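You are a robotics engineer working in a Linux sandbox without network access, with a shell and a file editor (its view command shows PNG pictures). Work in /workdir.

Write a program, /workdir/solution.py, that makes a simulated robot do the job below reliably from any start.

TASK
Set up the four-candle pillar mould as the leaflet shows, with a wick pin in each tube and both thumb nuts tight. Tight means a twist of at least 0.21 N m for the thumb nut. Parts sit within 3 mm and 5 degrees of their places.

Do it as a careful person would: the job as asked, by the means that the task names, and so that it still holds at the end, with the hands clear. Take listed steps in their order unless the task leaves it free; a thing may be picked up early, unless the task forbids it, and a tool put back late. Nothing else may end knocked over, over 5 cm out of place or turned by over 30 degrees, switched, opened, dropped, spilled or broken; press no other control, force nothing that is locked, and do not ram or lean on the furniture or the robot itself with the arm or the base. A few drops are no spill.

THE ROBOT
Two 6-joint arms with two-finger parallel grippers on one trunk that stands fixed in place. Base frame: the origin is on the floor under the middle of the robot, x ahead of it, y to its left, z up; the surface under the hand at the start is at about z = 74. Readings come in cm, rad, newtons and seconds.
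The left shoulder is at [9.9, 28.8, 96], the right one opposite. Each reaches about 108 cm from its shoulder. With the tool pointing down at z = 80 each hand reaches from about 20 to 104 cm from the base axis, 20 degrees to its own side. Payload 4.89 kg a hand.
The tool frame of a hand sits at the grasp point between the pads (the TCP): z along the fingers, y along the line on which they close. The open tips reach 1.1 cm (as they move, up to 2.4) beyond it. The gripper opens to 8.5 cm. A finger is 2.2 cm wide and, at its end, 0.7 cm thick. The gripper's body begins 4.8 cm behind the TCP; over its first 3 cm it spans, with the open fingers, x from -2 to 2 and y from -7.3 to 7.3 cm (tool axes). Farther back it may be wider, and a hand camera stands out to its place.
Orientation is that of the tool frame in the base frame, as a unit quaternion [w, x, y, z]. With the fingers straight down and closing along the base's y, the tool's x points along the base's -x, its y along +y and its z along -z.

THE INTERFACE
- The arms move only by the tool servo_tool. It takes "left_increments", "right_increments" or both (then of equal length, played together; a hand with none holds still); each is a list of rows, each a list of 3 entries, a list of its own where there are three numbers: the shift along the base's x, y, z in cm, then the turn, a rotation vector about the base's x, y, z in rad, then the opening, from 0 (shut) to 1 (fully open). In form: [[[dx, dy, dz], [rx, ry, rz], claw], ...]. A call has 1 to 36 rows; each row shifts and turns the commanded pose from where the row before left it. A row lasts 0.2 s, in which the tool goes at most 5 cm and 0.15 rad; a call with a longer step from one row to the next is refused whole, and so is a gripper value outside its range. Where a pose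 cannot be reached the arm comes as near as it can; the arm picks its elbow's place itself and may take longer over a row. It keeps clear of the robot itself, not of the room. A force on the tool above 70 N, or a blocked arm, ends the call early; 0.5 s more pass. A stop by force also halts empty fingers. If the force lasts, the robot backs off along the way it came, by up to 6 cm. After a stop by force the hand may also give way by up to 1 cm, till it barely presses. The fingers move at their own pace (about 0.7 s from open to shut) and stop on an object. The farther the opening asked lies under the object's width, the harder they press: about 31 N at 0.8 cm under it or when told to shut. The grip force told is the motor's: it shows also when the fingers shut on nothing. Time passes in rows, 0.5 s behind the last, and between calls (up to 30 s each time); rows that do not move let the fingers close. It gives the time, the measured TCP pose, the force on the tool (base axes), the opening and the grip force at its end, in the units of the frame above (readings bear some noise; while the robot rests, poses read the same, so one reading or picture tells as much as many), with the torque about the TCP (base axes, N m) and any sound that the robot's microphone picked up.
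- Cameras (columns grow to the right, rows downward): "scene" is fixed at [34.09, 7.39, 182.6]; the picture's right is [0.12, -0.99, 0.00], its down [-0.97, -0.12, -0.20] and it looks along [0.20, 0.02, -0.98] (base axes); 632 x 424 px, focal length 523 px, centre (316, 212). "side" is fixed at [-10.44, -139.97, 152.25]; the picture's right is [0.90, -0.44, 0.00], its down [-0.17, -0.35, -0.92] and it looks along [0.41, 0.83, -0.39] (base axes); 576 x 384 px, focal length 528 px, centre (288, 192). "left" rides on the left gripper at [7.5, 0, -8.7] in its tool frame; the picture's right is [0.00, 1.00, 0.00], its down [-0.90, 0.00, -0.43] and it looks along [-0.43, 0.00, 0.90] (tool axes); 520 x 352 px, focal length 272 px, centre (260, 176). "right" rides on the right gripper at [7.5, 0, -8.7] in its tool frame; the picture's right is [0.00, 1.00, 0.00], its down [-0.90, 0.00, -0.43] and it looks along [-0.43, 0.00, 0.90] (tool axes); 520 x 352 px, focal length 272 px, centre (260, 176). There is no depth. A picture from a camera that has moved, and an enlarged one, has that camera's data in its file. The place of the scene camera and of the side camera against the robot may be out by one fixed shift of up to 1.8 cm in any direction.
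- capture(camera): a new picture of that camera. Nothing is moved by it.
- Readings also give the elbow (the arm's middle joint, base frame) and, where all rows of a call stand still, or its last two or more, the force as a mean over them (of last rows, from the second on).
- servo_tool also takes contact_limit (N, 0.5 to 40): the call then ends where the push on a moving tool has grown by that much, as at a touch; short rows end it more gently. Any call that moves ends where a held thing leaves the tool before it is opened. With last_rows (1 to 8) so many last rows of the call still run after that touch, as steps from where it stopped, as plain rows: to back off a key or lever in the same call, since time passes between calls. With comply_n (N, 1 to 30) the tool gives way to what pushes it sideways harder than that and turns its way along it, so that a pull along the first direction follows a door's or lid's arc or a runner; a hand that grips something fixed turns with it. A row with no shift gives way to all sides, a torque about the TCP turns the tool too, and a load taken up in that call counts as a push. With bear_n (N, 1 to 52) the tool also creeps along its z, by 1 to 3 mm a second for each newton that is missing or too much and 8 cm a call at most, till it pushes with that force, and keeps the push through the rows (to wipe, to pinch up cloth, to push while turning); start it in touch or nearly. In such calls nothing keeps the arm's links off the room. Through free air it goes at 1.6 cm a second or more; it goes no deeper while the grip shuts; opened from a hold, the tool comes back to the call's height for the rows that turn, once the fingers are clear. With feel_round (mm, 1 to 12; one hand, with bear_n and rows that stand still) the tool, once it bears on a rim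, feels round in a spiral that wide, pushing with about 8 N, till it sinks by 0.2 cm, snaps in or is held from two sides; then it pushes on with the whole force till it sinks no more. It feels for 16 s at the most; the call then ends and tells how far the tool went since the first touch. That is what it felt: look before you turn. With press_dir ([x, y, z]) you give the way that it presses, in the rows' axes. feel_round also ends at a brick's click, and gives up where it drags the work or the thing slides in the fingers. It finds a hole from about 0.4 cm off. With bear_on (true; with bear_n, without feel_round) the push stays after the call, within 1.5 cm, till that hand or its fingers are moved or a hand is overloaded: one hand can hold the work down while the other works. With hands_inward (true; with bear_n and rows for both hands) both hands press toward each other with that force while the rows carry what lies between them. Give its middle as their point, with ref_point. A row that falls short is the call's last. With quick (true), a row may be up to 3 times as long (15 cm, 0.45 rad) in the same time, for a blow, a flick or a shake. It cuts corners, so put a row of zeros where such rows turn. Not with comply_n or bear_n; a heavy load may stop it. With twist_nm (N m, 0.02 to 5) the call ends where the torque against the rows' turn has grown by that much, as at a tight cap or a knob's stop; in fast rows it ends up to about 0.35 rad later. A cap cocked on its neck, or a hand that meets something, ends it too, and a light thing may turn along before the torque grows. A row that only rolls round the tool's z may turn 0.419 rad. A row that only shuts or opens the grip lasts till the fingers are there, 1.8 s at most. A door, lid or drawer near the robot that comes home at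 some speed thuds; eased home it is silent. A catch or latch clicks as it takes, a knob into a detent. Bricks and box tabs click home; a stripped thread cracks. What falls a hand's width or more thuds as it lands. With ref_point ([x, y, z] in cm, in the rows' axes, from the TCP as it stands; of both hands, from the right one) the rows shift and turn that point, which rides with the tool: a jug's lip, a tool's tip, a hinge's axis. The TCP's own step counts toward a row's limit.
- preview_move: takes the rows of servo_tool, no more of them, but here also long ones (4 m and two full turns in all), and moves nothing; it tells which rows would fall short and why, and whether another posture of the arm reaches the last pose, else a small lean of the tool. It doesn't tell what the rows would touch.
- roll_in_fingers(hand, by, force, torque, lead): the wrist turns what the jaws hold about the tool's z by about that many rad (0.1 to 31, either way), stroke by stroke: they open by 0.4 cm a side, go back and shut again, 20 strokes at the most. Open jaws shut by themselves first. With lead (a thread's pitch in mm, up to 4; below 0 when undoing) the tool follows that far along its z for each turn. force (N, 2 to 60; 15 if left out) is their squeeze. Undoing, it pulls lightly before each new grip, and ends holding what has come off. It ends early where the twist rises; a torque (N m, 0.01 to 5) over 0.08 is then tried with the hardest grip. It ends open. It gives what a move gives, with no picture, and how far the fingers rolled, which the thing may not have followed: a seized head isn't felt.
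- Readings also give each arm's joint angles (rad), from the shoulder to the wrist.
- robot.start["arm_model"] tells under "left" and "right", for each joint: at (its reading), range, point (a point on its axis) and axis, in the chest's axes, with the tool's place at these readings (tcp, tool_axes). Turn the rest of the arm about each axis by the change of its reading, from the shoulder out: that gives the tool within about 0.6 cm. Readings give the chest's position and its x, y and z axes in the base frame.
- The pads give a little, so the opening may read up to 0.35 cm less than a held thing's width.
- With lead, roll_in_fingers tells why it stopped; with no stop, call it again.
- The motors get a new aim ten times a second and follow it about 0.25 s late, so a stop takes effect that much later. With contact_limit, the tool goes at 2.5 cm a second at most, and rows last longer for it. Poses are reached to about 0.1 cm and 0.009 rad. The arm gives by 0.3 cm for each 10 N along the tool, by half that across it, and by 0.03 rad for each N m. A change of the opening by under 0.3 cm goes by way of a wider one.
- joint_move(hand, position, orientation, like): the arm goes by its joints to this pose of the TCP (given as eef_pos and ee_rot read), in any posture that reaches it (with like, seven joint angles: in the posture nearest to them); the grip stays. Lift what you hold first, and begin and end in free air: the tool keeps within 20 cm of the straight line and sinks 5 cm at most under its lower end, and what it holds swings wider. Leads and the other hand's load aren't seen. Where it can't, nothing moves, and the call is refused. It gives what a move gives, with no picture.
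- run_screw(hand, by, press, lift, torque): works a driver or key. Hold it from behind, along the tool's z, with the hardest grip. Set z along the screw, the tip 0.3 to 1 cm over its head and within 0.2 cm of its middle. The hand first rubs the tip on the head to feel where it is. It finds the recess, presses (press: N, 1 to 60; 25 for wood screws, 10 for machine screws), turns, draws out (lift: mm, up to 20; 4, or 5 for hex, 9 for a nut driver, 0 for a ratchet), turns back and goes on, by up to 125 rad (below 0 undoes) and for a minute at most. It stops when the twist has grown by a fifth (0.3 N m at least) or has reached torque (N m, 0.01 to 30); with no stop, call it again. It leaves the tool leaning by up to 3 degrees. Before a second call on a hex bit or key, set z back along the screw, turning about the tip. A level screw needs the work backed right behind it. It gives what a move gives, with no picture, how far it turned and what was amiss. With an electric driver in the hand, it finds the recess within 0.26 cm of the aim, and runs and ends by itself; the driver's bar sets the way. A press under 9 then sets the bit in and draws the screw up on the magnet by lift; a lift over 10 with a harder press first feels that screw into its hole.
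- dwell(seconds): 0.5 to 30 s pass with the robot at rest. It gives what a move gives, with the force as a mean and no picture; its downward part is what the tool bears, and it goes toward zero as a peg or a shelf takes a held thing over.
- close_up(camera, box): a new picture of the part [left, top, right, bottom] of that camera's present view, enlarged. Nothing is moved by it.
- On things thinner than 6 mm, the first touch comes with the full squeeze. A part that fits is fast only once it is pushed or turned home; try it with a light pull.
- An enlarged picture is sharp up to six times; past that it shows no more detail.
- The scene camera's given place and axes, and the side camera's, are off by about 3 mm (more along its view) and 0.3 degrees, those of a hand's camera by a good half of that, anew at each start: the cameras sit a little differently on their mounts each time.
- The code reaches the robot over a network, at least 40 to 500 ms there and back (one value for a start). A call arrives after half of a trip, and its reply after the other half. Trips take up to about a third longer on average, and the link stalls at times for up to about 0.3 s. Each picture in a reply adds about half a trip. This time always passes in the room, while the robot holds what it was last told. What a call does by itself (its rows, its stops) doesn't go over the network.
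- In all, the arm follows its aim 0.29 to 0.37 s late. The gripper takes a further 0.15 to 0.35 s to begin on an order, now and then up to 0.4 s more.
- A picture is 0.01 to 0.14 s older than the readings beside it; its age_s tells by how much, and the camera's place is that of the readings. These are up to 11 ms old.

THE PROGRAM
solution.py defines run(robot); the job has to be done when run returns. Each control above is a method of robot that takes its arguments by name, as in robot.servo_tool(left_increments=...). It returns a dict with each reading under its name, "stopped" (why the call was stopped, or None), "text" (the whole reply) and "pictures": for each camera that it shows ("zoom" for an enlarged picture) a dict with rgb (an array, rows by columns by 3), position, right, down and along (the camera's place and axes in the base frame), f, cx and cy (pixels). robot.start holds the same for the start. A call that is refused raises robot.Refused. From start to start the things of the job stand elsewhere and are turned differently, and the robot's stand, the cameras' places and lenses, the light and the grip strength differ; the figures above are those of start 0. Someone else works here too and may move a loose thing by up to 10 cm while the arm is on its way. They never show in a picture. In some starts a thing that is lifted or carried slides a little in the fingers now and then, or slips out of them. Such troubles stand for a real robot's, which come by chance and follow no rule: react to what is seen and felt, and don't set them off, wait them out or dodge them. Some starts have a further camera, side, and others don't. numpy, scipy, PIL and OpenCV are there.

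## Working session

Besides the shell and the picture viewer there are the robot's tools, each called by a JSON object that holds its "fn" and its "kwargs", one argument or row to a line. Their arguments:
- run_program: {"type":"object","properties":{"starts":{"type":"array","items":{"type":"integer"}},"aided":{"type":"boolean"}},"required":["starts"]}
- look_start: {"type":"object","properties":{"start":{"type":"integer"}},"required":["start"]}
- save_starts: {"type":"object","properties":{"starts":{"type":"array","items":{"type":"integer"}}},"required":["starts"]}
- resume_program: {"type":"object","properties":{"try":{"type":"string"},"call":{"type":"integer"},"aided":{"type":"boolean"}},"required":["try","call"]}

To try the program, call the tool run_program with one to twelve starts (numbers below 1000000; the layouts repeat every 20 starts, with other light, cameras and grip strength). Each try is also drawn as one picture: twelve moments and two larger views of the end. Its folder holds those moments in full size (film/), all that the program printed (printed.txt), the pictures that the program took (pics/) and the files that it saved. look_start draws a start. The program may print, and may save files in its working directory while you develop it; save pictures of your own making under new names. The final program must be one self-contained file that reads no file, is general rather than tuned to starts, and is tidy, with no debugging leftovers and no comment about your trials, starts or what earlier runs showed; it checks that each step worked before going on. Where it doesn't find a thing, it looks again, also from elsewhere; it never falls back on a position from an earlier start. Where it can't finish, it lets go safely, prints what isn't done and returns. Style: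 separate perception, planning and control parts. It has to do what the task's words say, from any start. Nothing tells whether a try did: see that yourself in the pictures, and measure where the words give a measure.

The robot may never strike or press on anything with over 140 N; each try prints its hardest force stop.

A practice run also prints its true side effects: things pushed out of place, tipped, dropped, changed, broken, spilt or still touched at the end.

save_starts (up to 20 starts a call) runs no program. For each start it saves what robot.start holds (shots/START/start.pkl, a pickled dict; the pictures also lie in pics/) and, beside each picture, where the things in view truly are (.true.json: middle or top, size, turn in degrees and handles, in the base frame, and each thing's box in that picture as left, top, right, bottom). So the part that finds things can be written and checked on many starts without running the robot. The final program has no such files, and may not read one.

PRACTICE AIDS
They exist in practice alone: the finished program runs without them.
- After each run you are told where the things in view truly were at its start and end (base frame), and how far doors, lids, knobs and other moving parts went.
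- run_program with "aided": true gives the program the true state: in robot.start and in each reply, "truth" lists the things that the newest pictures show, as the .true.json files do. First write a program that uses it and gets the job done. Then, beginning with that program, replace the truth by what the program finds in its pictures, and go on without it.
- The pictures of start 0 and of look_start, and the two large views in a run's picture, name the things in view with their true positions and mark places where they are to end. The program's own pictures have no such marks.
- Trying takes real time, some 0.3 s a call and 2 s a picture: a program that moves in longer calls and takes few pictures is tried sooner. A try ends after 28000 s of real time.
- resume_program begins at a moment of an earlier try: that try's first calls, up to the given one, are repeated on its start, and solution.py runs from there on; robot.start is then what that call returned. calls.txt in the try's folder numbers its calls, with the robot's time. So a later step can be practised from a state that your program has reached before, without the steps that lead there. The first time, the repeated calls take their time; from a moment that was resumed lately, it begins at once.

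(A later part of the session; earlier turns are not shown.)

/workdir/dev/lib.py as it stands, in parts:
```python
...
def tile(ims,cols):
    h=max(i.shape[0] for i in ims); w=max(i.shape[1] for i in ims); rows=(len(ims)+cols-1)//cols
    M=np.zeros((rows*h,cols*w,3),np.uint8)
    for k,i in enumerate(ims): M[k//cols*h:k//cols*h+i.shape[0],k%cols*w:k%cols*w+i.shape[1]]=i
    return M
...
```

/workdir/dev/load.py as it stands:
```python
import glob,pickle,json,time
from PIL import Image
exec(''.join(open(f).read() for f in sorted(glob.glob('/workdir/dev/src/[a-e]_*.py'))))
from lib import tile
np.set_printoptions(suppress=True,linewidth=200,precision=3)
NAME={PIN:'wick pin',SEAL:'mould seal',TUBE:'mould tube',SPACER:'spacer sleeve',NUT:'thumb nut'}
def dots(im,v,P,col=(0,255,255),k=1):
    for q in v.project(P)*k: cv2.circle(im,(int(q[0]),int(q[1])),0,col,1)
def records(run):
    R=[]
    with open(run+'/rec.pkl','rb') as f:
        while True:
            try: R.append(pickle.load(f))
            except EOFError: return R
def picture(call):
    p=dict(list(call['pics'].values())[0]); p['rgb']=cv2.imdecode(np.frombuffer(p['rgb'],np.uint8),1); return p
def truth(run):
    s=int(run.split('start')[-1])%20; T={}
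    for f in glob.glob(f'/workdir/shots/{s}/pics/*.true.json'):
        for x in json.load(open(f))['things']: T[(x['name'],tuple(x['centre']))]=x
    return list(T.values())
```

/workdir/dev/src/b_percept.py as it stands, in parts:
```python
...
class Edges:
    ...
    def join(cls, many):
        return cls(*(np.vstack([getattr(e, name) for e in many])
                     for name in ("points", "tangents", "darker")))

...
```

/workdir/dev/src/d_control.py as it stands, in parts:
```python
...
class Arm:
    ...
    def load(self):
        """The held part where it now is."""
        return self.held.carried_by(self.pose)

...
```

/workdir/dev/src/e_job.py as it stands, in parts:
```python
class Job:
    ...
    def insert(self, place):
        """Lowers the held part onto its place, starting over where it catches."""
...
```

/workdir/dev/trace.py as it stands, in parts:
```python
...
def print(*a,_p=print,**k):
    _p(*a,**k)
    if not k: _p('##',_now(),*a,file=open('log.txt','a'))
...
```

```bash
cd /workdir/dev; cat > tmp.py <<'E'
from load import *
R=records('/workdir/runs/014_start6')
calls=[r for r in R if r['tag']=='call']
last={}
for c in calls:
    rp=c['reply']
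    if c['name']=='servo_tool':
        h='left' if 'left_increments' in c['args'] else 'right'
        rows=c['args'][h+'_increments']
        if h in last and 281<c['n']<345:
            s=np.sum([r[0] for r in rows],0); t=np.sum([r[1] for r in rows],0)
            d=np.array(rp[h+'_eef_pos'])-last[h][0]
            q=lambda a:Rotation.from_quat(np.roll(a,-1))
            dq=(q(rp[h+'_ee_rot'])*q(last[h][1]).inv()).as_rotvec()
            f=lambda a,n=2:' '.join(f'{x:6.{n}f}' for x in a)
            print(c['n'],'rows %2d'%len(rows),'dt %.1f'%(rp['t']-last['t']),'cl' if 'contact_limit' in c['args'] else '  ','S' if rp['stopped'] else ' ','cmd',f(s),'| err',f(d-s),'| rot',f(t,3),'err',f(dq-t,3),'F',rp[h+'_ft_force'])
    if 'left_eef_pos' in rp:
        for h in ('left','right'): last[h]=(np.array(rp[h+'_eef_pos']),np.array(rp[h+'_ee_rot']))
    if rp.get('t'): last['t']=rp['t']
print([c for c in calls if c['n']==316][0]['reply']['text'][:1500])
E
python3 tmp.py | cut -c1-200
```

```text
282 rows 14 dt 3.9      cmd  13.67 -11.07  -0.08 | err   0.03   0.04  -0.20 | rot -0.002 -0.003 -1.317 err -0.003 -0.009  0.003 F [-0.3, -0.8, 0.0]
284 rows  3 dt 1.7      cmd  -0.08  -0.12   0.20 | err   0.01  -0.01   0.02 | rot  0.006  0.005 -0.003 err -0.002  0.007 -0.005 F [0.6, 0.4, 0.4]
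285 rows 36 dt 8.0 cl   cmd  -0.01   0.01 -15.63 | err  -0.05  -0.05   0.06 | rot  0.002 -0.006  0.005 err  0.001  0.004  0.002 F [-1.1, -0.3, 0.5]
286 rows  6 dt 2.0 cl   cmd  -0.00   0.00  -1.34 | err   0.09  -0.00  -0.03 | rot  0.000 -0.001  0.000 err -0.000  0.001 -0.002 F [-0.1, 0.7, 1.1]
287 rows  1 dt 2.1      cmd   0.00   0.00   0.00 | err   0.02   0.00   0.04 | rot  0.000  0.000  0.000 err  0.001 -0.006 -0.000 F [0.6, 0.4, -0.3]
289 rows 10 dt 2.9      cmd   0.00   0.00  16.88 | err   0.13  -0.06  -0.12 | rot  0.000  0.000  0.000 err  0.002 -0.001  0.000 F [-0.7, -0.3, -2.6]
290 rows  8 dt 2.3      cmd -13.94   3.14   0.12 | err  -0.13  -0.05  -0.28 | rot -0.001  0.001 -0.253 err  0.001 -0.003  0.002 F [0.8, -0.3, -2.7]
291 rows  6 dt 2.0 cl   cmd   0.13   0.05  -0.85 | err   0.03   0.15   0.31 | rot -0.000  0.003 -0.002 err -0.003  0.006  0.002 F [0.5, -0.7, -2.8]
293 rows  5 dt 2.0 cl   cmd  -0.06  -0.13  -0.44 | err  -0.02   0.09  -0.03 | rot  0.011 -0.010 -0.001 err  0.001  0.003  0.001 F [0.0, 0.6, -2.7]
294 rows  3 dt 1.4 cl   cmd   0.02  -0.07   0.02 | err  -0.03  -0.04   0.04 | rot  0.000  0.000  0.000 err  0.000  0.000  0.000 F [-0.8, -0.7, -2.1]
295 rows 13 dt 3.4 cl   cmd   0.03   0.02  -1.33 | err  -0.04  -0.09   0.06 | rot -0.001 -0.003 -0.001 err  0.000 -0.010  0.001 F [1.8, 1.6, -1.9]
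296 rows 14 dt 3.6 cl   cmd   0.04   0.09  -2.91 | err   0.01   0.00   0.06 | rot -0.000  0.010 -0.001 err  0.003  0.004 -0.000 F [-0.3, -1.5, -3.6]
297 rows 12 dt 2.1 cl S cmd  -0.01  -0.00  -1.06 | err  -0.02   0.03   0.55 | rot -0.003 -0.004  0.000 err -0.006  0.004  0.001 F [-0.1, -0.7, -1.6]
298 rows  1 dt 1.4      cmd   0.00   0.00   0.00 | err  -0.05  -0.05  -0.01 | rot  0.000  0.000  0.000 err  0.000  0.000  0.000 F [-0.5, -0.1, -0.1]
299 rows  6 dt 2.0      cmd   0.00   0.00   5.87 | err  -0.05   0.04  -0.07 | rot  0.000  0.000  0.000 err  0.000  0.000  0.000 F [0.4, -0.3, -0.5]
300 rows 16 dt 3.9      cmd   0.15   0.03   0.07 | err   0.08   0.01   0.19 | rot -0.004 -0.002  1.568 err  0.007  0.001 -0.000 F [-0.4, -0.5, 0.0]
302 rows  9 dt 3.5      cmd -12.16  13.96  -0.19 | err   0.21  -0.02   0.02 | rot -0.004 -0.006 -0.000 err -0.000 -0.006 -0.000 F [-0.6, -0.3, -0.1]
304 rows  3 dt 1.9      cmd  -0.18   0.02  -0.02 | err  -0.06   0.08   0.08 | rot  0.000  0.006  0.000 err -0.004 -0.000 -0.000 F [-0.3, 0.1, -0.9]
305 rows 36 dt 8.0 cl   cmd   0.05  -0.08 -15.74 | err  -0.24  -0.04  -0.16 | rot  0.004  0.000  0.000 err  0.004  0.006 -0.000 F [-0.3, -0.1, 0.1]
306 rows  5 dt 1.8 cl   cmd   0.00  -0.00  -0.90 | err  -0.02   0.12  -0.02 | rot  0.000  0.000  0.000 err -0.000  0.000  0.000 F [0.4, 0.4, -0.2]
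307 rows  4 dt 1.6 cl   cmd   0.19  -0.06   0.06 | err   0.09  -0.12  -0.02 | rot  0.000  0.000  0.000 err  0.000  0.000  0.000 F [0.1, 0.4, -0.6]
308 rows  1 dt 1.5      cmd   0.00   0.00   0.00 | err   0.00   0.00   0.00 | rot  0.000  0.000  0.000 err  0.000  0.000  0.000 F [-0.1, 0.0, -0.3]
310 rows 10 dt 2.9      cmd   0.00   0.00  16.95 | err   0.02   0.25   0.06 | rot  0.000  0.000  0.000 err  0.000  0.000  0.000 F [-0.1, -0.2, -0.3]
311 rows 16 dt 4.0      cmd  12.05 -26.90  -0.06 | err  -0.13  -0.25   0.06 | rot -0.000  0.000  1.574 err -0.001 -0.003 -0.003 F [0.8, 0.8, 0.4]
312 rows  7 dt 2.2 cl   cmd   0.13   0.25  -1.26 | err   0.00   0.11   0.03 | rot -0.002  0.003  0.003 err  0.002 -0.003 -0.003 F [-0.4, -0.2, 0.0]
314 rows  4 dt 1.7 cl   cmd  -0.03  -0.17  -0.03 | err  -0.01   0.03  -0.08 | rot  0.000  0.000  0.000 err  0.000  0.000  0.000 F [0.5, 0.1, -0.6]
315 rows  3 dt 1.4 cl   cmd  -0.01  -0.08   0.04 | err   0.03  -0.01   0.07 | rot  0.000  0.000  0.000 err  0.000  0.000  0.000 F [0.8, 0.4, -1.1]
316 rows 13 dt 2.6 cl S cmd  -0.01   0.00  -1.35 | err  -0.02  -0.07   0.43 | rot -0.007  0.006  0.003 err  0.004  0.000  0.005 F [1.0, 0.4, 0.1]
317 rows  6 dt 2.0      cmd   0.00   0.00   0.97 | err  -0.07  -0.02   0.07 | rot  0.000  0.000  0.000 err -0.004  0.007 -0.000 F [-0.2, 0.1, -0.1]
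318 rows  3 dt 1.3 cl   cmd   0.09   0.09  -0.07 | err   0.01  -0.07   0.04 | rot -0.000 -0.007 -0.005 err  0.004  0.000 -0.003 F [-0.7, -0.8, 0.5]
320 rows 14 dt 3.8 cl   cmd  -0.00   0.05  -1.38 | err   0.01   0.05  -0.06 | rot -0.008  0.002  0.003 err  0.001 -0.006 -0.003 F [-0.5, 0.0, 0.5]
321 rows 11 dt 3.0 cl   cmd  -0.01  -0.05  -1.89 | err   0.08   0.01   0.10 | rot -0.001  0.006  0.003 err -0.003  0.007  0.002 F [-1.6, 1.5, 0.4]
322 rows 12 dt 2.5 cl S cmd  -0.08  -0.01  -1.10 | err  -0.02   0.08   0.36 | rot  0.003 -0.007 -0.002 err -0.001 -0.005  0.002 F [-0.4, -0.1, 0.6]
323 rows  1 dt 1.8      cmd   0.00   0.00   0.00 | err   0.00   0.00   0.00 | rot  0.000  0.000  0.000 err -0.001  0.001 -0.000 F [-0.3, 0.6, 0.6]
324 rows  6 dt 2.0      cmd   0.00   0.00   4.80 | err  -0.02   0.08   0.06 | rot  0.000  0.000  0.000 err  0.000  0.000  0.000 F [1.2, 0.6, 0.4]
325 rows 16 dt 4.0      cmd   0.00  -0.02  -0.06 | err   0.03  -0.10  -0.02 | rot  0.007 -0.014 -1.576 err  0.002 -0.000  0.000 F [0.5, 0.3, 0.2]
327 rows  8 dt 2.9      cmd -17.64  -1.78   0.02 | err  -0.10  -0.06  -0.01 | rot -0.002 -0.002 -0.000 err  0.002  0.002  0.000 F [-0.3, -0.1, -0.7]
329 rows  3 dt 1.7      cmd   0.15   0.08   0.01 | err   0.10   0.00   0.07 | rot -0.002 -0.002  0.000 err -0.004 -0.006 -0.000 F [0.4, -0.1, -0.7]
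330 rows 36 dt 8.0 cl   cmd  -0.10  -0.00 -15.73 | err  -0.03   0.07  -0.06 | rot  0.004  0.006  0.000 err  0.004 -0.004  0.000 F [-0.1, 1.2, -1.0]
331 rows  5 dt 1.7 cl   cmd  -0.01  -0.00  -0.90 | err   0.11   0.05   0.03 | rot  0.000  0.000 -0.000 err -0.000 -0.000  0.002 F [0.2, -0.3, 1.4]
332 rows  1 dt 1.6      cmd   0.00   0.00   0.00 | err   0.00   0.00   0.00 | rot  0.000  0.000  0.000 err  0.000  0.000 -0.002 F [0.3, -0.6, -0.7]
334 rows 10 dt 2.9      cmd   0.00   0.00  16.95 | err  -0.01  -0.02   0.08 | rot  0.000  0.000  0.000 err  0.000  0.000  0.000 F [-1.5, -0.1, -0.2]
335 rows 16 dt 4.0      cmd  17.41  27.26  -0.08 | err   0.06  -0.17  -0.20 | rot  0.000  0.000 -1.566 err  0.007 -0.003  0.001 F [-0.1, -0.2, -0.1]
336 rows  7 dt 2.2 cl   cmd  -0.06   0.17  -1.00 | err  -0.11   0.18  -0.02 | rot -0.003  0.006 -0.001 err -0.000  0.003  0.001 F [0.4, -0.3, 0.2]
338 rows  3 dt 1.5 cl   cmd   0.12  -0.10   0.02 | err   0.06  -0.06  -0.01 | rot  0.000  0.000  0.000 err  0.000  0.000  0.000 F [0.4, -0.2, -0.4]
339 rows 13 dt 2.8 cl S cmd  -0.03   0.02  -1.29 | err   0.02   0.01   0.45 | rot -0.004 -0.008 -0.001 err  0.004  0.008  0.001 F [0.9, -1.8, 0.9]
340 rows  6 dt 2.0      cmd   0.00   0.00   0.95 | err  -0.01  -0.05   0.10 | rot  0.000  0.000  0.000 err  0.000  0.000  0.000 F [0.3, -0.7, 0.0]
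341 rows  3 dt 1.3 cl   cmd  -0.01   0.04  -0.10 | err   0.01  -0.03   0.01 | rot -0.004 -0.008 -0.001 err -0.000 -0.002  0.001 F [0.5, -0.4, 0.4]
343 rows 14 dt 2.8 cl S cmd  -0.02   0.07  -1.37 | err   0.11   0.01   0.41 | rot -0.002 -0.001 -0.001 err  0.001 -0.000  0.001 F [-0.1, -1.1, 0.3]
344 rows  6 dt 2.0      cmd   0.00   0.00   0.99 | err  -0.12   0.06   0.16 | rot  0.000  0.000  0.000 err  0.001  0.001  0.000 F [-0.3, 0.4, -0.1]
t: 727.6
left_eef_pos: [39.87, 38.2, 112.09]
left_ee_rot: [0.002, -0.002, 1.0, 0.001]
left_ft_force: [-0.1, 0.7, -0.5]
left_wrist_torque: [0.01, 0.03, 0.02]
left_finger_gap: 8.51
left_grasp_force: 0.1
left_joint angles: [-0.291, -0.435, 0.0, 1.962, 1.531, 1.571, -0.288]
left_elbow: [-11.2, 36.26, 134.46]
right_eef_pos: [67.96, -18.95, 91.81]
right_ee_rot: [0.005, 0.71, -0.704, 0.0]
right_ft_force: [1.0, 0.4, 0.1]
right_wrist_torque: [0.01, -0.01, -0.06]
right_finger_gap: 1.89
right_grasp_force: 24.6
right_joint angles: [0.154, 0.485, 0.0, 1.548, 2.026, 1.576, -1.426]
right_elbow: [25.76, -38.02, 133.86]
right joints allow a turn about the tool's z of: [4.363, -1.571]
chest position: [0.0, 0.01, 96.01]
chest axes: [[1.0, 0.0, 0.0], [0.0, 1.0, 0.0], [0.0, 0.0, 1.0]]
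stopped in row 10 (right hand): the force on the tool changed by as much as was asked; the commanded pose now lies on the row's line, as far along as the tool got
```

```bash
cd /workdir/dev; cat > tmp.py <<'E'
from load import *
R=records('/workdir/runs/014_start6')
calls=[r for r in R if r['tag']=='call']
cmd={}; q=lambda a:Rotation.from_quat(np.roll(a,-1)); lastj={}
f=lambda a,n=2:' '.join(f'{x:6.{n}f}' for x in a)
for c in calls:
    rp=c['reply']
    if c['name']=='servo_tool':
        h='left' if 'left_increments' in c['args'] else 'right'
        rows=c['args'][h+'_increments']
        p,Q=np.array(rp[h+'_eef_pos']),q(rp[h+'_ee_rot']); J=np.array(rp[h+'_joint angles'])[[0,1,3,4,5,6]]
        if h not in cmd or rp['stopped']: cmd[h]=[p,Q]
        else:
            for r in rows: cmd[h]=[cmd[h][0]+r[0],Rotation.from_rotvec(r[1])*cmd[h][1]]
        if h in lastj and (c['n']<62 or 297<c['n']<317): print(c['n'],h[0],'S' if rp['stopped'] else ' ',f(np.sum([r[0] for r in rows],0)),'| off',f(p-cmd[h][0]),f((Q*cmd[h][1].inv()).as_rotvec(),3),'| dJ',f(J-lastj[h],3))
        lastj[h]=J
E
python3 tmp.py | cut -c1-200
```

```text
4 r     3.85  28.16  -1.35 | off   0.09   0.11  -0.18 -0.002  0.000  0.000 | dJ  0.456  0.289 -0.351 -0.061 -0.042  0.454
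6 r     2.07   3.99 -10.03 | off   0.04   0.21   0.06 -0.003  0.003  0.001 | dJ  0.005  0.030  0.238  0.379 -0.123  1.407
8 r    -0.70   0.80  -8.05 | off   0.03   0.18  -0.08 -0.006  0.002 -0.001 | dJ  0.066  0.075  0.087  0.145  0.151 -1.332
10 r     0.81   0.98   7.95 | off   0.05   0.16  -0.04 -0.006 -0.001 -0.003 | dJ  0.051  0.042 -0.291 -0.334  0.125 -1.344
12 r   -28.02 -44.90  10.49 | off  -0.33   0.19  -0.18  0.000  0.002  0.001 | dJ -1.027 -1.040  0.895 -0.056 -0.131  0.363
13 l    21.82 -10.91   0.76 | off  -0.25   0.01  -0.06 -0.002  0.002  0.002 | dJ  0.307  0.647 -0.620 -0.073 -0.004  0.309
15 l     4.06 -28.01  -1.21 | off  -0.34   0.07  -0.02 -0.004  0.004  0.004 | dJ  0.400  0.428 -0.591 -0.154 -0.038  0.398
17 l     2.30  -4.11 -10.25 | off  -0.21   0.13  -0.07 -0.001  0.002  0.000 | dJ  0.003  0.017  0.270  0.410 -0.101  1.401
19 l    -0.93  -1.01  -7.76 | off  -0.22   0.14  -0.13  0.004  0.001 -0.004 | dJ  0.063  0.070  0.067  0.105  0.143 -1.338
21 l     0.75  -0.91   7.87 | off  -0.19   0.13  -0.05 -0.001  0.000  0.003 | dJ  0.040  0.098 -0.397 -0.400  0.110 -1.344
23 l   -12.25  21.29  -7.90 | off  -0.20   0.02  -0.17  0.001 -0.001 -0.001 | dJ -0.260 -0.569  1.135  0.665 -0.108  1.124
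25 l     0.06   0.13   0.12 | off  -0.25   0.09  -0.21  0.003  0.001 -0.005 | dJ -0.003 -0.003  0.002 -0.002  0.000 -0.004
26 l     0.05  -0.08  -6.71 | off  -0.23   0.06  -0.13 -0.003 -0.001  0.001 | dJ -0.002  0.092  0.076  0.175 -0.007  0.007
27 l     0.00   0.00   0.00 | off  -0.23   0.06  -0.13 -0.003  0.001  0.001 | dJ  0.000  0.000  0.000 -0.002  0.000  0.000
29 l     0.00   0.00  16.95 | off  -0.31   0.27   0.06 -0.003  0.001  0.001 | dJ -0.003 -0.188 -0.244 -0.433  0.000 -0.003
30 l    -2.37 -20.01  -0.18 | off  -0.15   0.21  -0.00 -0.003 -0.005 -0.002 | dJ  0.321  0.244 -0.314 -0.062  0.003  0.099
32 l    14.48  -3.06   0.04 | off  -0.18   0.26  -0.18  0.003 -0.002 -0.005 | dJ -0.072  0.356 -0.567 -0.217 -0.007 -0.071
33 l     0.03  -0.06 -14.48 | off  -0.16   0.14  -0.13  0.001 -0.001  0.000 | dJ  0.000  0.056  0.275  0.337 -0.005  0.008
34 l     0.00   0.00   0.00 | off  -0.16   0.14  -0.13  0.001 -0.001  0.000 | dJ  0.000  0.000  0.000  0.000  0.000  0.000
36 l    -0.03   0.10  -0.10 | off  -0.20   0.12  -0.14  0.001 -0.001  0.000 | dJ  0.000 -0.002  0.006  0.005  0.000  0.000
37 l     0.02   0.03  -1.34 | off  -0.22   0.08  -0.18  0.001 -0.003  0.006 | dJ  0.000  0.011  0.017  0.028  0.002  0.000
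38 l S   0.03   0.04  -0.46 | off   0.00   0.00   0.00  0.000  0.000  0.000 | dJ  0.000  0.003 -0.002  0.000  0.000 -0.008
39 l     0.00   0.00   0.00 | off   0.00  -0.01   0.00  0.000  0.000  0.000 | dJ  0.000  0.000  0.000  0.000  0.000  0.000
40 l     0.00   0.00   5.98 | off   0.05   0.09   0.10  0.000  0.000  0.000 | dJ -0.002 -0.047 -0.076 -0.122  0.000 -0.002
41 l    -0.10  -0.22  -0.10 | off   0.01   0.08   0.01  0.002  0.004  0.002 | dJ  0.007  0.012 -0.021 -0.023  0.012  0.225
43 l   -27.89  46.72  18.44 | off   0.00  -0.20  -0.02 -0.000  0.000  0.002 | dJ -0.797 -1.232  0.994 -0.230 -0.002 -0.799
44 r    22.06  62.60 -18.21 | off  -0.01  -0.09  -0.33  0.002 -0.002  0.005 | dJ  1.233  1.166 -0.887  0.283  0.004  1.230
46 r    -0.20   0.26   0.15 | off  -0.13   0.03  -0.34  0.000  0.004 -0.001 | dJ  0.005  0.005 -0.015 -0.019 -0.002  0.016
47 r     0.12  -0.12  -6.74 | off  -0.30   0.06  -0.07  0.000  0.004 -0.001 | dJ  0.000  0.047  0.092  0.143  0.002 -0.005
48 r     0.17  -0.03  -0.36 | off  -0.43  -0.01  -0.20  0.000  0.004 -0.001 | dJ -0.002  0.003  0.005  0.009  0.000 -0.002
49 r     0.00   0.00   0.00 | off  -0.43  -0.01  -0.20  0.000  0.004 -0.001 | dJ  0.000  0.000  0.000  0.000  0.000  0.000
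51 r     0.00   0.00  16.95 | off  -0.29  -0.04  -0.11  0.000  0.006 -0.001 | dJ -0.002 -0.089 -0.286 -0.375  0.000 -0.002
52 r    -5.94 -17.52  -0.09 | off  -0.14   0.18  -0.17 -0.003  0.002  0.001 | dJ -0.174 -0.406  0.623  0.216  0.007  0.468
54 r    11.95  -9.25   0.06 | off  -0.28   0.06  -0.20  0.000 -0.002  0.005 | dJ -0.204  0.132 -0.186 -0.059 -0.014 -0.206
55 r     0.13   0.12 -14.63 | off  -0.48  -0.01  -0.16  0.002  0.003  0.001 | dJ  0.001  0.119  0.211  0.319  0.002  0.011
56 r     0.00   0.00   0.00 | off  -0.48  -0.01  -0.15  0.002  0.003  0.001 | dJ  0.000  0.000  0.000  0.000  0.000  0.000
58 r     0.18   0.02  -0.11 | off  -0.48   0.09  -0.16  0.002  0.003  0.001 | dJ  0.000  0.005 -0.007  0.000  0.000  0.000
59 r     0.05  -0.06  -0.03 | off  -0.51   0.05  -0.16  0.002  0.003  0.001 | dJ  0.000  0.000  0.000  0.000  0.000  0.000
60 r    -0.01   0.04  -1.31 | off  -0.43  -0.06  -0.05  0.000  0.002  0.005 | dJ  0.000  0.014  0.014  0.030  0.003 -0.009
61 r S  -0.08   0.11  -0.61 | off   0.00   0.00   0.00  0.000  0.000  0.000 | dJ  0.004  0.004  0.003  0.007  0.004  0.012
298 r     0.00   0.00   0.00 | off  -0.05  -0.05  -0.01  0.000  0.000  0.000 | dJ  0.000 -0.001  0.003  0.002  0.000  0.000
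299 r     0.00   0.00   5.87 | off  -0.10  -0.01  -0.08  0.000  0.000  0.000 | dJ  0.000 -0.058 -0.066 -0.124  0.000  0.002
300 r     0.15   0.03   0.07 | off  -0.02   0.00   0.11  0.004  0.006 -0.000 | dJ  0.000  0.007 -0.019 -0.021  0.000 -1.569
302 r   -12.16  13.96  -0.19 | off   0.19  -0.01   0.13  0.004  0.000  0.000 | dJ  0.258 -0.025  0.045  0.030  0.008  0.258
304 r    -0.18   0.02  -0.02 | off   0.14   0.07   0.21 -0.000 -0.000 -0.000 | dJ  0.002  0.002 -0.003 -0.011 -0.001  0.004
305 r     0.05  -0.08 -15.74 | off  -0.10   0.02   0.05  0.004  0.006 -0.000 | dJ -0.002  0.183  0.146  0.332 -0.007 -0.004
306 r     0.00  -0.00  -0.90 | off  -0.13   0.15   0.03  0.004  0.006 -0.000 | dJ  0.002  0.016  0.000  0.016  0.000  0.002
307 r     0.19  -0.06   0.06 | off  -0.03   0.02   0.01  0.004  0.006 -0.000 | dJ -0.005  0.000 -0.003 -0.002  0.000 -0.004
308 r     0.00   0.00   0.00 | off  -0.03   0.02   0.01  0.004  0.006 -0.000 | dJ  0.000  0.000  0.000  0.000  0.000  0.000
310 r     0.00   0.00  16.95 | off  -0.01   0.27   0.07  0.004  0.006 -0.000 | dJ  0.003 -0.201 -0.149 -0.351  0.000  0.002
311 r    12.05 -26.90  -0.06 | off  -0.14   0.02   0.13 -0.004  0.001 -0.003 | dJ -0.441 -0.104  0.166  0.059  0.010 -2.012
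312 r     0.13   0.25  -1.26 | off  -0.14   0.13   0.16 -0.002 -0.001 -0.007 | dJ  0.005  0.017  0.007  0.027  0.000  0.005
314 r    -0.03  -0.17  -0.03 | off  -0.15   0.16   0.09 -0.002 -0.001 -0.007 | dJ -0.002 -0.002  0.005  0.003  0.000 -0.003
315 r    -0.01  -0.08   0.04 | off  -0.12   0.15   0.15 -0.002 -0.001 -0.007 | dJ -0.002  0.000 -0.001 -0.003  0.000  0.000
316 r S  -0.01   0.00  -1.35 | off   0.00   0.00   0.00  0.000  0.000  0.000 | dJ -0.001  0.009  0.010  0.015  0.000 -0.011
```

```bash
cd /workdir/dev; cat > tmp.py <<'E'
from load import *
D=[]
q=lambda a:Rotation.from_quat(np.roll(a,-1))
for run in sorted(glob.glob('/workdir/runs/01[34]_*')):
  R=records(run); last={}
  for c in [r for r in R if r['tag']=='call']:
    rp=c['reply']
    if c['name']=='servo_tool':
        h='left' if 'left_increments' in c['args'] else 'right'
        rows=c['args'][h+'_increments']
        p,Q=np.array(rp[h+'_eef_pos']),q(rp[h+'_ee_rot'])
        s=np.array([r[0] for r in rows]); t=np.array([r[1] for r in rows])
        if h in last and not rp['stopped'] and not last[h][2] and 'reach' not in rp['text'] and np.linalg.norm(rp[h+'_ft_force'][:2])<1.5:
            T=Rotation.identity()
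            for x in t: T=Rotation.from_rotvec(x)*T
            D.append([(np.linalg.norm(s,axis=1)>1e-9).sum(),np.linalg.norm(s.sum(0)),np.linalg.norm(t.sum(0)),*(p-last[h][0]-s.sum(0)),*(Q*(T*last[h][1]).inv()).as_rotvec(),*s.sum(0),np.linalg.norm(s,axis=1).max()])
        last[h]=(p,Q,bool(rp['stopped']) or 'reach' in rp['text'])
    elif c['name'] not in('capture',): last={}
D=np.array(D); np.save('/tmp/D.npy',D)
for lo,hi in((0,1e-9),(1e-9,0.07),(0.07,0.1),(0.1,0.15),(0.15,0.25),(0.25,0.5),(0.5,1),(1,1.6),(1.6,4),(4,10),(10,100)):
    m=(D[:,1]>=lo)&(D[:,1]<hi)
    along=(D[m,3:6]*D[m,9:12]).sum(1)/np.maximum(D[m,1],1e-9)
    print(f'len {lo:.2f}-{hi:.2f} n={m.sum():4d} rows {D[m,0].mean():.1f} std',D[m,3:6].std(0),'mean',D[m,3:6].mean(0),'along %.3f'%along.mean())
for lo,hi in((0,1e-9),(1e-9,0.002),(0.002,0.005),(0.005,0.01),(0.01,0.02),(0.02,0.1),(0.1,5)):
    m=(D[:,2]>=lo)&(D[:,2]<hi)
    print(f'rot {lo:.3f}-{hi:.3f} n={m.sum():4d} std',D[m,6:9].std(0)*1000,' pos std',D[m,3:6].std(0))
m=(D[:,1]>0.5)&(D[:,1]<4)
for lo,hi in((1,3),(3,5),(5,8),(8,12),(12,40)):
    k=m&(D[:,0]>=lo)&(D[:,0]<hi); print('rows',lo,hi,k.sum(),D[k,3:6].std(0))
for lo,hi in((0,.1),(.1,.2),(.2,.35),(.35,.6),(.6,2),(2,5)):
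    k=(D[:,1]>0.9)&(D[:,12]>=lo)&(D[:,12]<hi); print('stride',lo,hi,k.sum(),D[k,3:6].std(0))
E
python3 tmp.py 2>/dev/null| cut -c1-200
```

```text
len 0.00-0.00 n= 171 rows 0.0 std [0.016 0.015 0.033] mean [-0.001  0.002 -0.001] along 0.000
len 0.00-0.07 n= 120 rows 1.7 std [0.038 0.042 0.042] mean [-0.    -0.003  0.003] along 0.009
len 0.07-0.10 n=  82 rows 2.0 std [0.043 0.049 0.041] mean [ 0.003  0.003 -0.005] along 0.024
len 0.10-0.15 n= 116 rows 3.1 std [0.054 0.044 0.047] mean [-0.001 -0.005 -0.004] along 0.026
len 0.15-0.25 n= 125 rows 3.0 std [0.05  0.062 0.059] mean [ 0.013 -0.005 -0.012] along 0.041
len 0.25-0.50 n=  33 rows 5.5 std [0.067 0.064 0.065] mean [-0.004  0.004 -0.009] along 0.043
len 0.50-1.00 n=  47 rows 4.3 std [0.039 0.061 0.078] mean [ 0.004 -0.002  0.011] along -0.011
len 1.00-1.60 n= 132 rows 8.7 std [0.055 0.064 0.076] mean [-0.002 -0.002  0.016] along -0.015
len 1.60-4.00 n=  26 rows 7.3 std [0.053 0.068 0.093] mean [ 0.001 -0.019  0.009] along -0.005
len 4.00-10.00 n= 197 rows 10.3 std [0.076 0.074 0.095] mean [-0.006  0.005 -0.012] along -0.016
len 10.00-100.00 n= 558 rows 16.1 std [0.101 0.095 0.103] mean [-0.003  0.002 -0.   ] along 0.004
rot 0.000-0.000 n= 523 std [1.329 1.509 1.246]  pos std [0.055 0.054 0.071]
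rot 0.000-0.002 n= 100 std [1.584 1.332 1.665]  pos std [0.071 0.075 0.072]
rot 0.002-0.005 n= 293 std [3.512 3.389 3.324]  pos std [0.07  0.071 0.08 ]
rot 0.005-0.010 n= 302 std [3.724 3.745 3.612]  pos std [0.074 0.073 0.084]
rot 0.010-0.020 n=  50 std [2.996 3.148 3.233]  pos std [0.076 0.082 0.107]
rot 0.020-0.100 n=  29 std [3.946 4.16  2.793]  pos std [0.127 0.091 0.11 ]
rot 0.100-5.000 n= 310 std [3.136 3.237 3.478]  pos std [0.09  0.089 0.085]
rows 1 3 3 [0.053 0.017 0.033]
rows 3 5 61 [0.048 0.057 0.065]
rows 5 8 23 [0.056 0.093 0.097]
rows 8 12 104 [0.053 0.059 0.075]
rows 12 40 14 [0.04  0.077 0.076]
stride 0 0.1 0 [nan nan nan]
stride 0.1 0.2 97 [0.052 0.058 0.077]
stride 0.2 0.35 28 [0.075 0.084 0.099]
stride 0.35 0.6 239 [0.09  0.083 0.108]
stride 0.6 2 108 [0.075 0.069 0.093]
stride 2 5 451 [0.097 0.094 0.097]
```

```bash
cd /workdir; ls -l --time-style=full-iso runs/014_start6/pics | head -5; sed -n '1,6p;380,392p' runs/014_start6/calls.txt | cut -c1-200; python3 - <<'E'
import pickle
for s in range(20):
    d=pickle.load(open(f'/workdir/shots/{s}/start.pkl','rb')); print(s,d['left_eef_pos'],d['right_eef_pos'],list(d['pictures']))
E
```

```text
total 23672
-rw-r--r-- 1 agent agent    194 1970-01-01 00:00:00.000000000 +0000 000_left.json
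-rw-r--r-- 1 agent agent 215486 1970-01-01 00:00:00.000000000 +0000 000_left.png
-rw-r--r-- 1 agent agent    195 1970-01-01 00:00:00.000000000 +0000 000_right.json
-rw-r--r-- 1 agent agent 228971 1970-01-01 00:00:00.000000000 +0000 000_right.png
1 3.0 s servo_tool
2 5.5 s servo_tool
3 5.6 s capture
4 8.7 s servo_tool
5 8.7 s capture
6 12.6 s servo_tool
380 852.9 s servo_tool
381 854.4 s servo_tool
382 854.5 s capture
383 857.3 s servo_tool
384 861.3 s servo_tool
385 863.5 s servo_tool
386 863.5 s capture
387 865.0 s servo_tool
388 868.0 s servo_tool
389 935.4 s roll_in_fingers
390 935.5 s capture
391 1000.2 s roll_in_fingers
392 1000.2 s capture
0 [65.98, 45.73, 107.54] [55.78, -5.18, 107.74] ['scene', 'right', 'left', 'side']
1 [65.49, 36.96, 107.46] [66.12, -20.3, 101.92] ['scene', 'right', 'left', 'side']
2 [68.69, 38.81, 99.74] [58.63, -20.78, 103.9] ['scene', 'right', 'left', 'side']
3 [58.99, 30.23, 100.19] [54.53, -12.93, 107.91] ['scene', 'right', 'left', 'side']
4 [66.75, 27.54, 106.72] [54.19, -14.35, 100.82] ['scene', 'right', 'left', 'side']
5 [46.88, 38.78, 106.25] [55.55, -7.52, 107.64] ['scene', 'right', 'left', 'side']
6 [55.91, 28.79, 104.05] [58.59, -23.43, 98.71] ['scene', 'right', 'left', 'side']
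7 [54.18, 27.05, 105.89] [54.14, -14.49, 102.6] ['scene', 'right', 'left', 'side']
8 [53.08, 18.03, 106.5] [55.4, -24.33, 107.84] ['scene', 'right', 'left', 'side']
9 [63.06, 39.02, 108.31] [55.54, -7.52, 104.99] ['scene', 'right', 'left', 'side']
10 [62.17, 45.22, 103.64] [58.09, -14.45, 105.2] ['scene', 'right', 'left', 'side']
11 [63.48, 27.36, 100.81] [60.65, -27.0, 108.72] ['scene', 'right', 'left', 'side']
12 [59.44, 25.2, 108.03] [62.82, -22.25, 101.98] ['scene', 'right', 'left', 'side']
13 [70.21, 35.33, 101.3] [64.1, -22.67, 106.06] ['scene', 'right', 'left', 'side']
14 [54.16, 30.33, 98.96] [55.06, -10.37, 108.65] ['scene', 'right', 'left', 'side']
15 [62.61, 37.05, 106.48] [61.36, -22.99, 101.31] ['scene', 'right', 'left', 'side']
16 [59.92, 38.66, 102.01] [55.12, -10.33, 100.25] ['scene', 'right', 'left', 'side']
17 [56.48, 24.78, 108.43] [51.32, -22.55, 100.2] ['scene', 'right', 'left', 'side']
18 [68.25, 39.39, 104.78] [55.43, -8.25, 100.49] ['scene', 'right', 'left', 'side']
19 [66.76, 42.92, 101.85] [57.32, -24.07, 103.36] ['scene', 'right', 'left', 'side']
```

View /workdir/runs/014_start6/film.png

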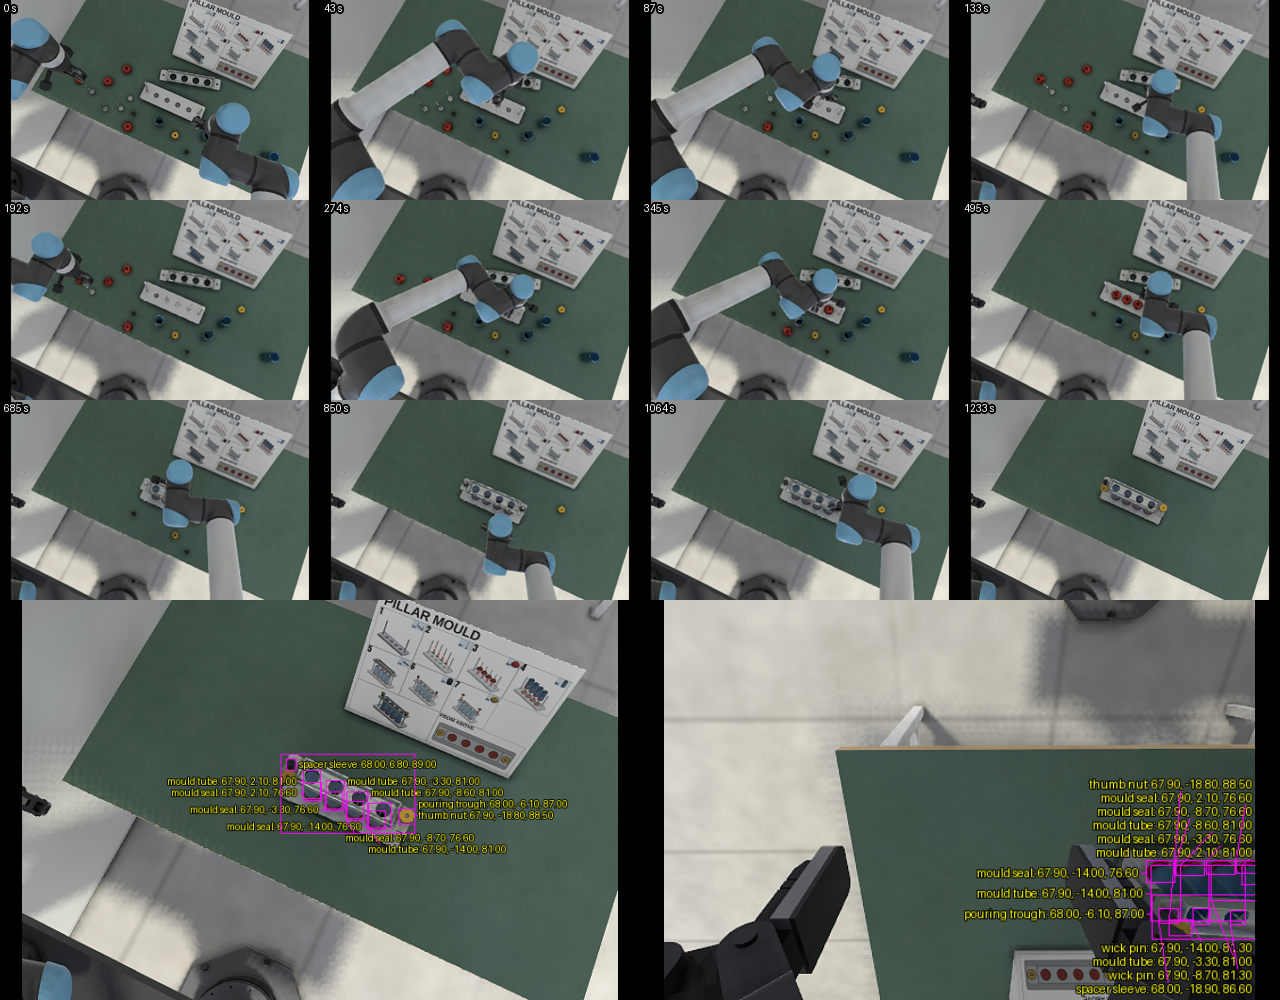

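```bash
cd /workdir; tail -16 runs/014_start6/log.txt | cut -c1-220; python3 - <<'E'
import sys; sys.path.insert(0,'dev')
from load import *
R=records('/workdir/runs/014_start6')
calls={r['n']:r for r in R if r['tag']=='call'}
ims=[]
for n in sorted(calls):
    if n>=386 and calls[n]['pics']: print(n,end=' ')
for n in (386,390,399,[k for k in sorted(calls) if calls[k]['pics']][-1]): ims.append(picture(calls[n])['rgb'])
Image.fromarray(tile(ims,2)).save('/workdir/dev/m.png')
E
```

```text
     hold [411 1112.8] mid [0.05 0.01 1.89] axis [0.000 0.002] 0.28  true mid [-25.30 0.04 4.21] tilt 0
     touch [412 1144.4] tcp [68.00 6.50 92.75] goal z 92.34 foot [12.57 -0.09 90.06] F [-0.8, -1.1, 0.8] ()
     touch [413 1145.8] tcp [67.97 6.60 92.75] goal z 92.34 foot [12.67 -0.06 90.06] F [-0.4, -0.2, 1.2] ()
     touch [414 1147.0] tcp [67.95 6.66 92.75] goal z 92.34 foot [12.73 -0.04 90.06] F [0.6, -0.5, 0.6] ()
     touch [415 1148.3] tcp [67.95 6.66 92.75] goal z 92.34 foot [12.73 -0.04 90.06] F [-0.4, 0.5, 0.2] ()
     touch [416 1149.5] tcp [67.94 6.68 92.75] goal z 92.34 foot [12.74 -0.03 90.06] F [0.4, 0.3, 1.1] ()
     touch [417 1151.2] tcp [67.94 6.67 92.74] goal z 90.09 foot [12.73 -0.02 90.05] F [0.9, 0.0, 0.2] (0.12,)
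     IN [417 1151.2] 12.8 foot [12.73 -0.02 90.05]
   [418 t=1153.6] servo_tool None ['right hand out of reach, approached as far as the arm can: row 8 (row 8: joint 6 at its end (1 is at the shoulder); short by 0.0 cm and 0.122 rad)']
     after bear [67.93 6.62 92.73] ["right joints allow a turn about the tool's z of: [0.0, -6.109]", 'chest position: [-0.01, 0.01, 96.01]', 'chest axes: [[1.0, 0.0, 0.0001], [0.0, 1.0, 0.0], [-0.0001, 0.0, 1.0]]']
     pull False [68.00 6.65 92.74] [0.5, -0.1, 0.5]
   [420 t=1220.1] roll_in_fingers None ['fingers rolled: 15.359', 'strokes: 6']
     rolled [420 1220.1] [67.95 6.65 93.34] dz 0.60 gap 4.4 [-2.22 -0.00 0.01]
   [422 t=1223.1] roll_in_fingers the jaws are shut, and hold nothing ['fingers rolled: 0.0', 'strokes: 0', 'stopped: the jaws are shut, and hold nothing']
     rolled [422 1223.1] [67.96 6.67 93.38] dz 0.04 gap 0.0 [-2.22 -0.00 0.01]
END [426 1232.8] real 3208
386 390 392 394 396 399 401 407 411 421 423 425 
```

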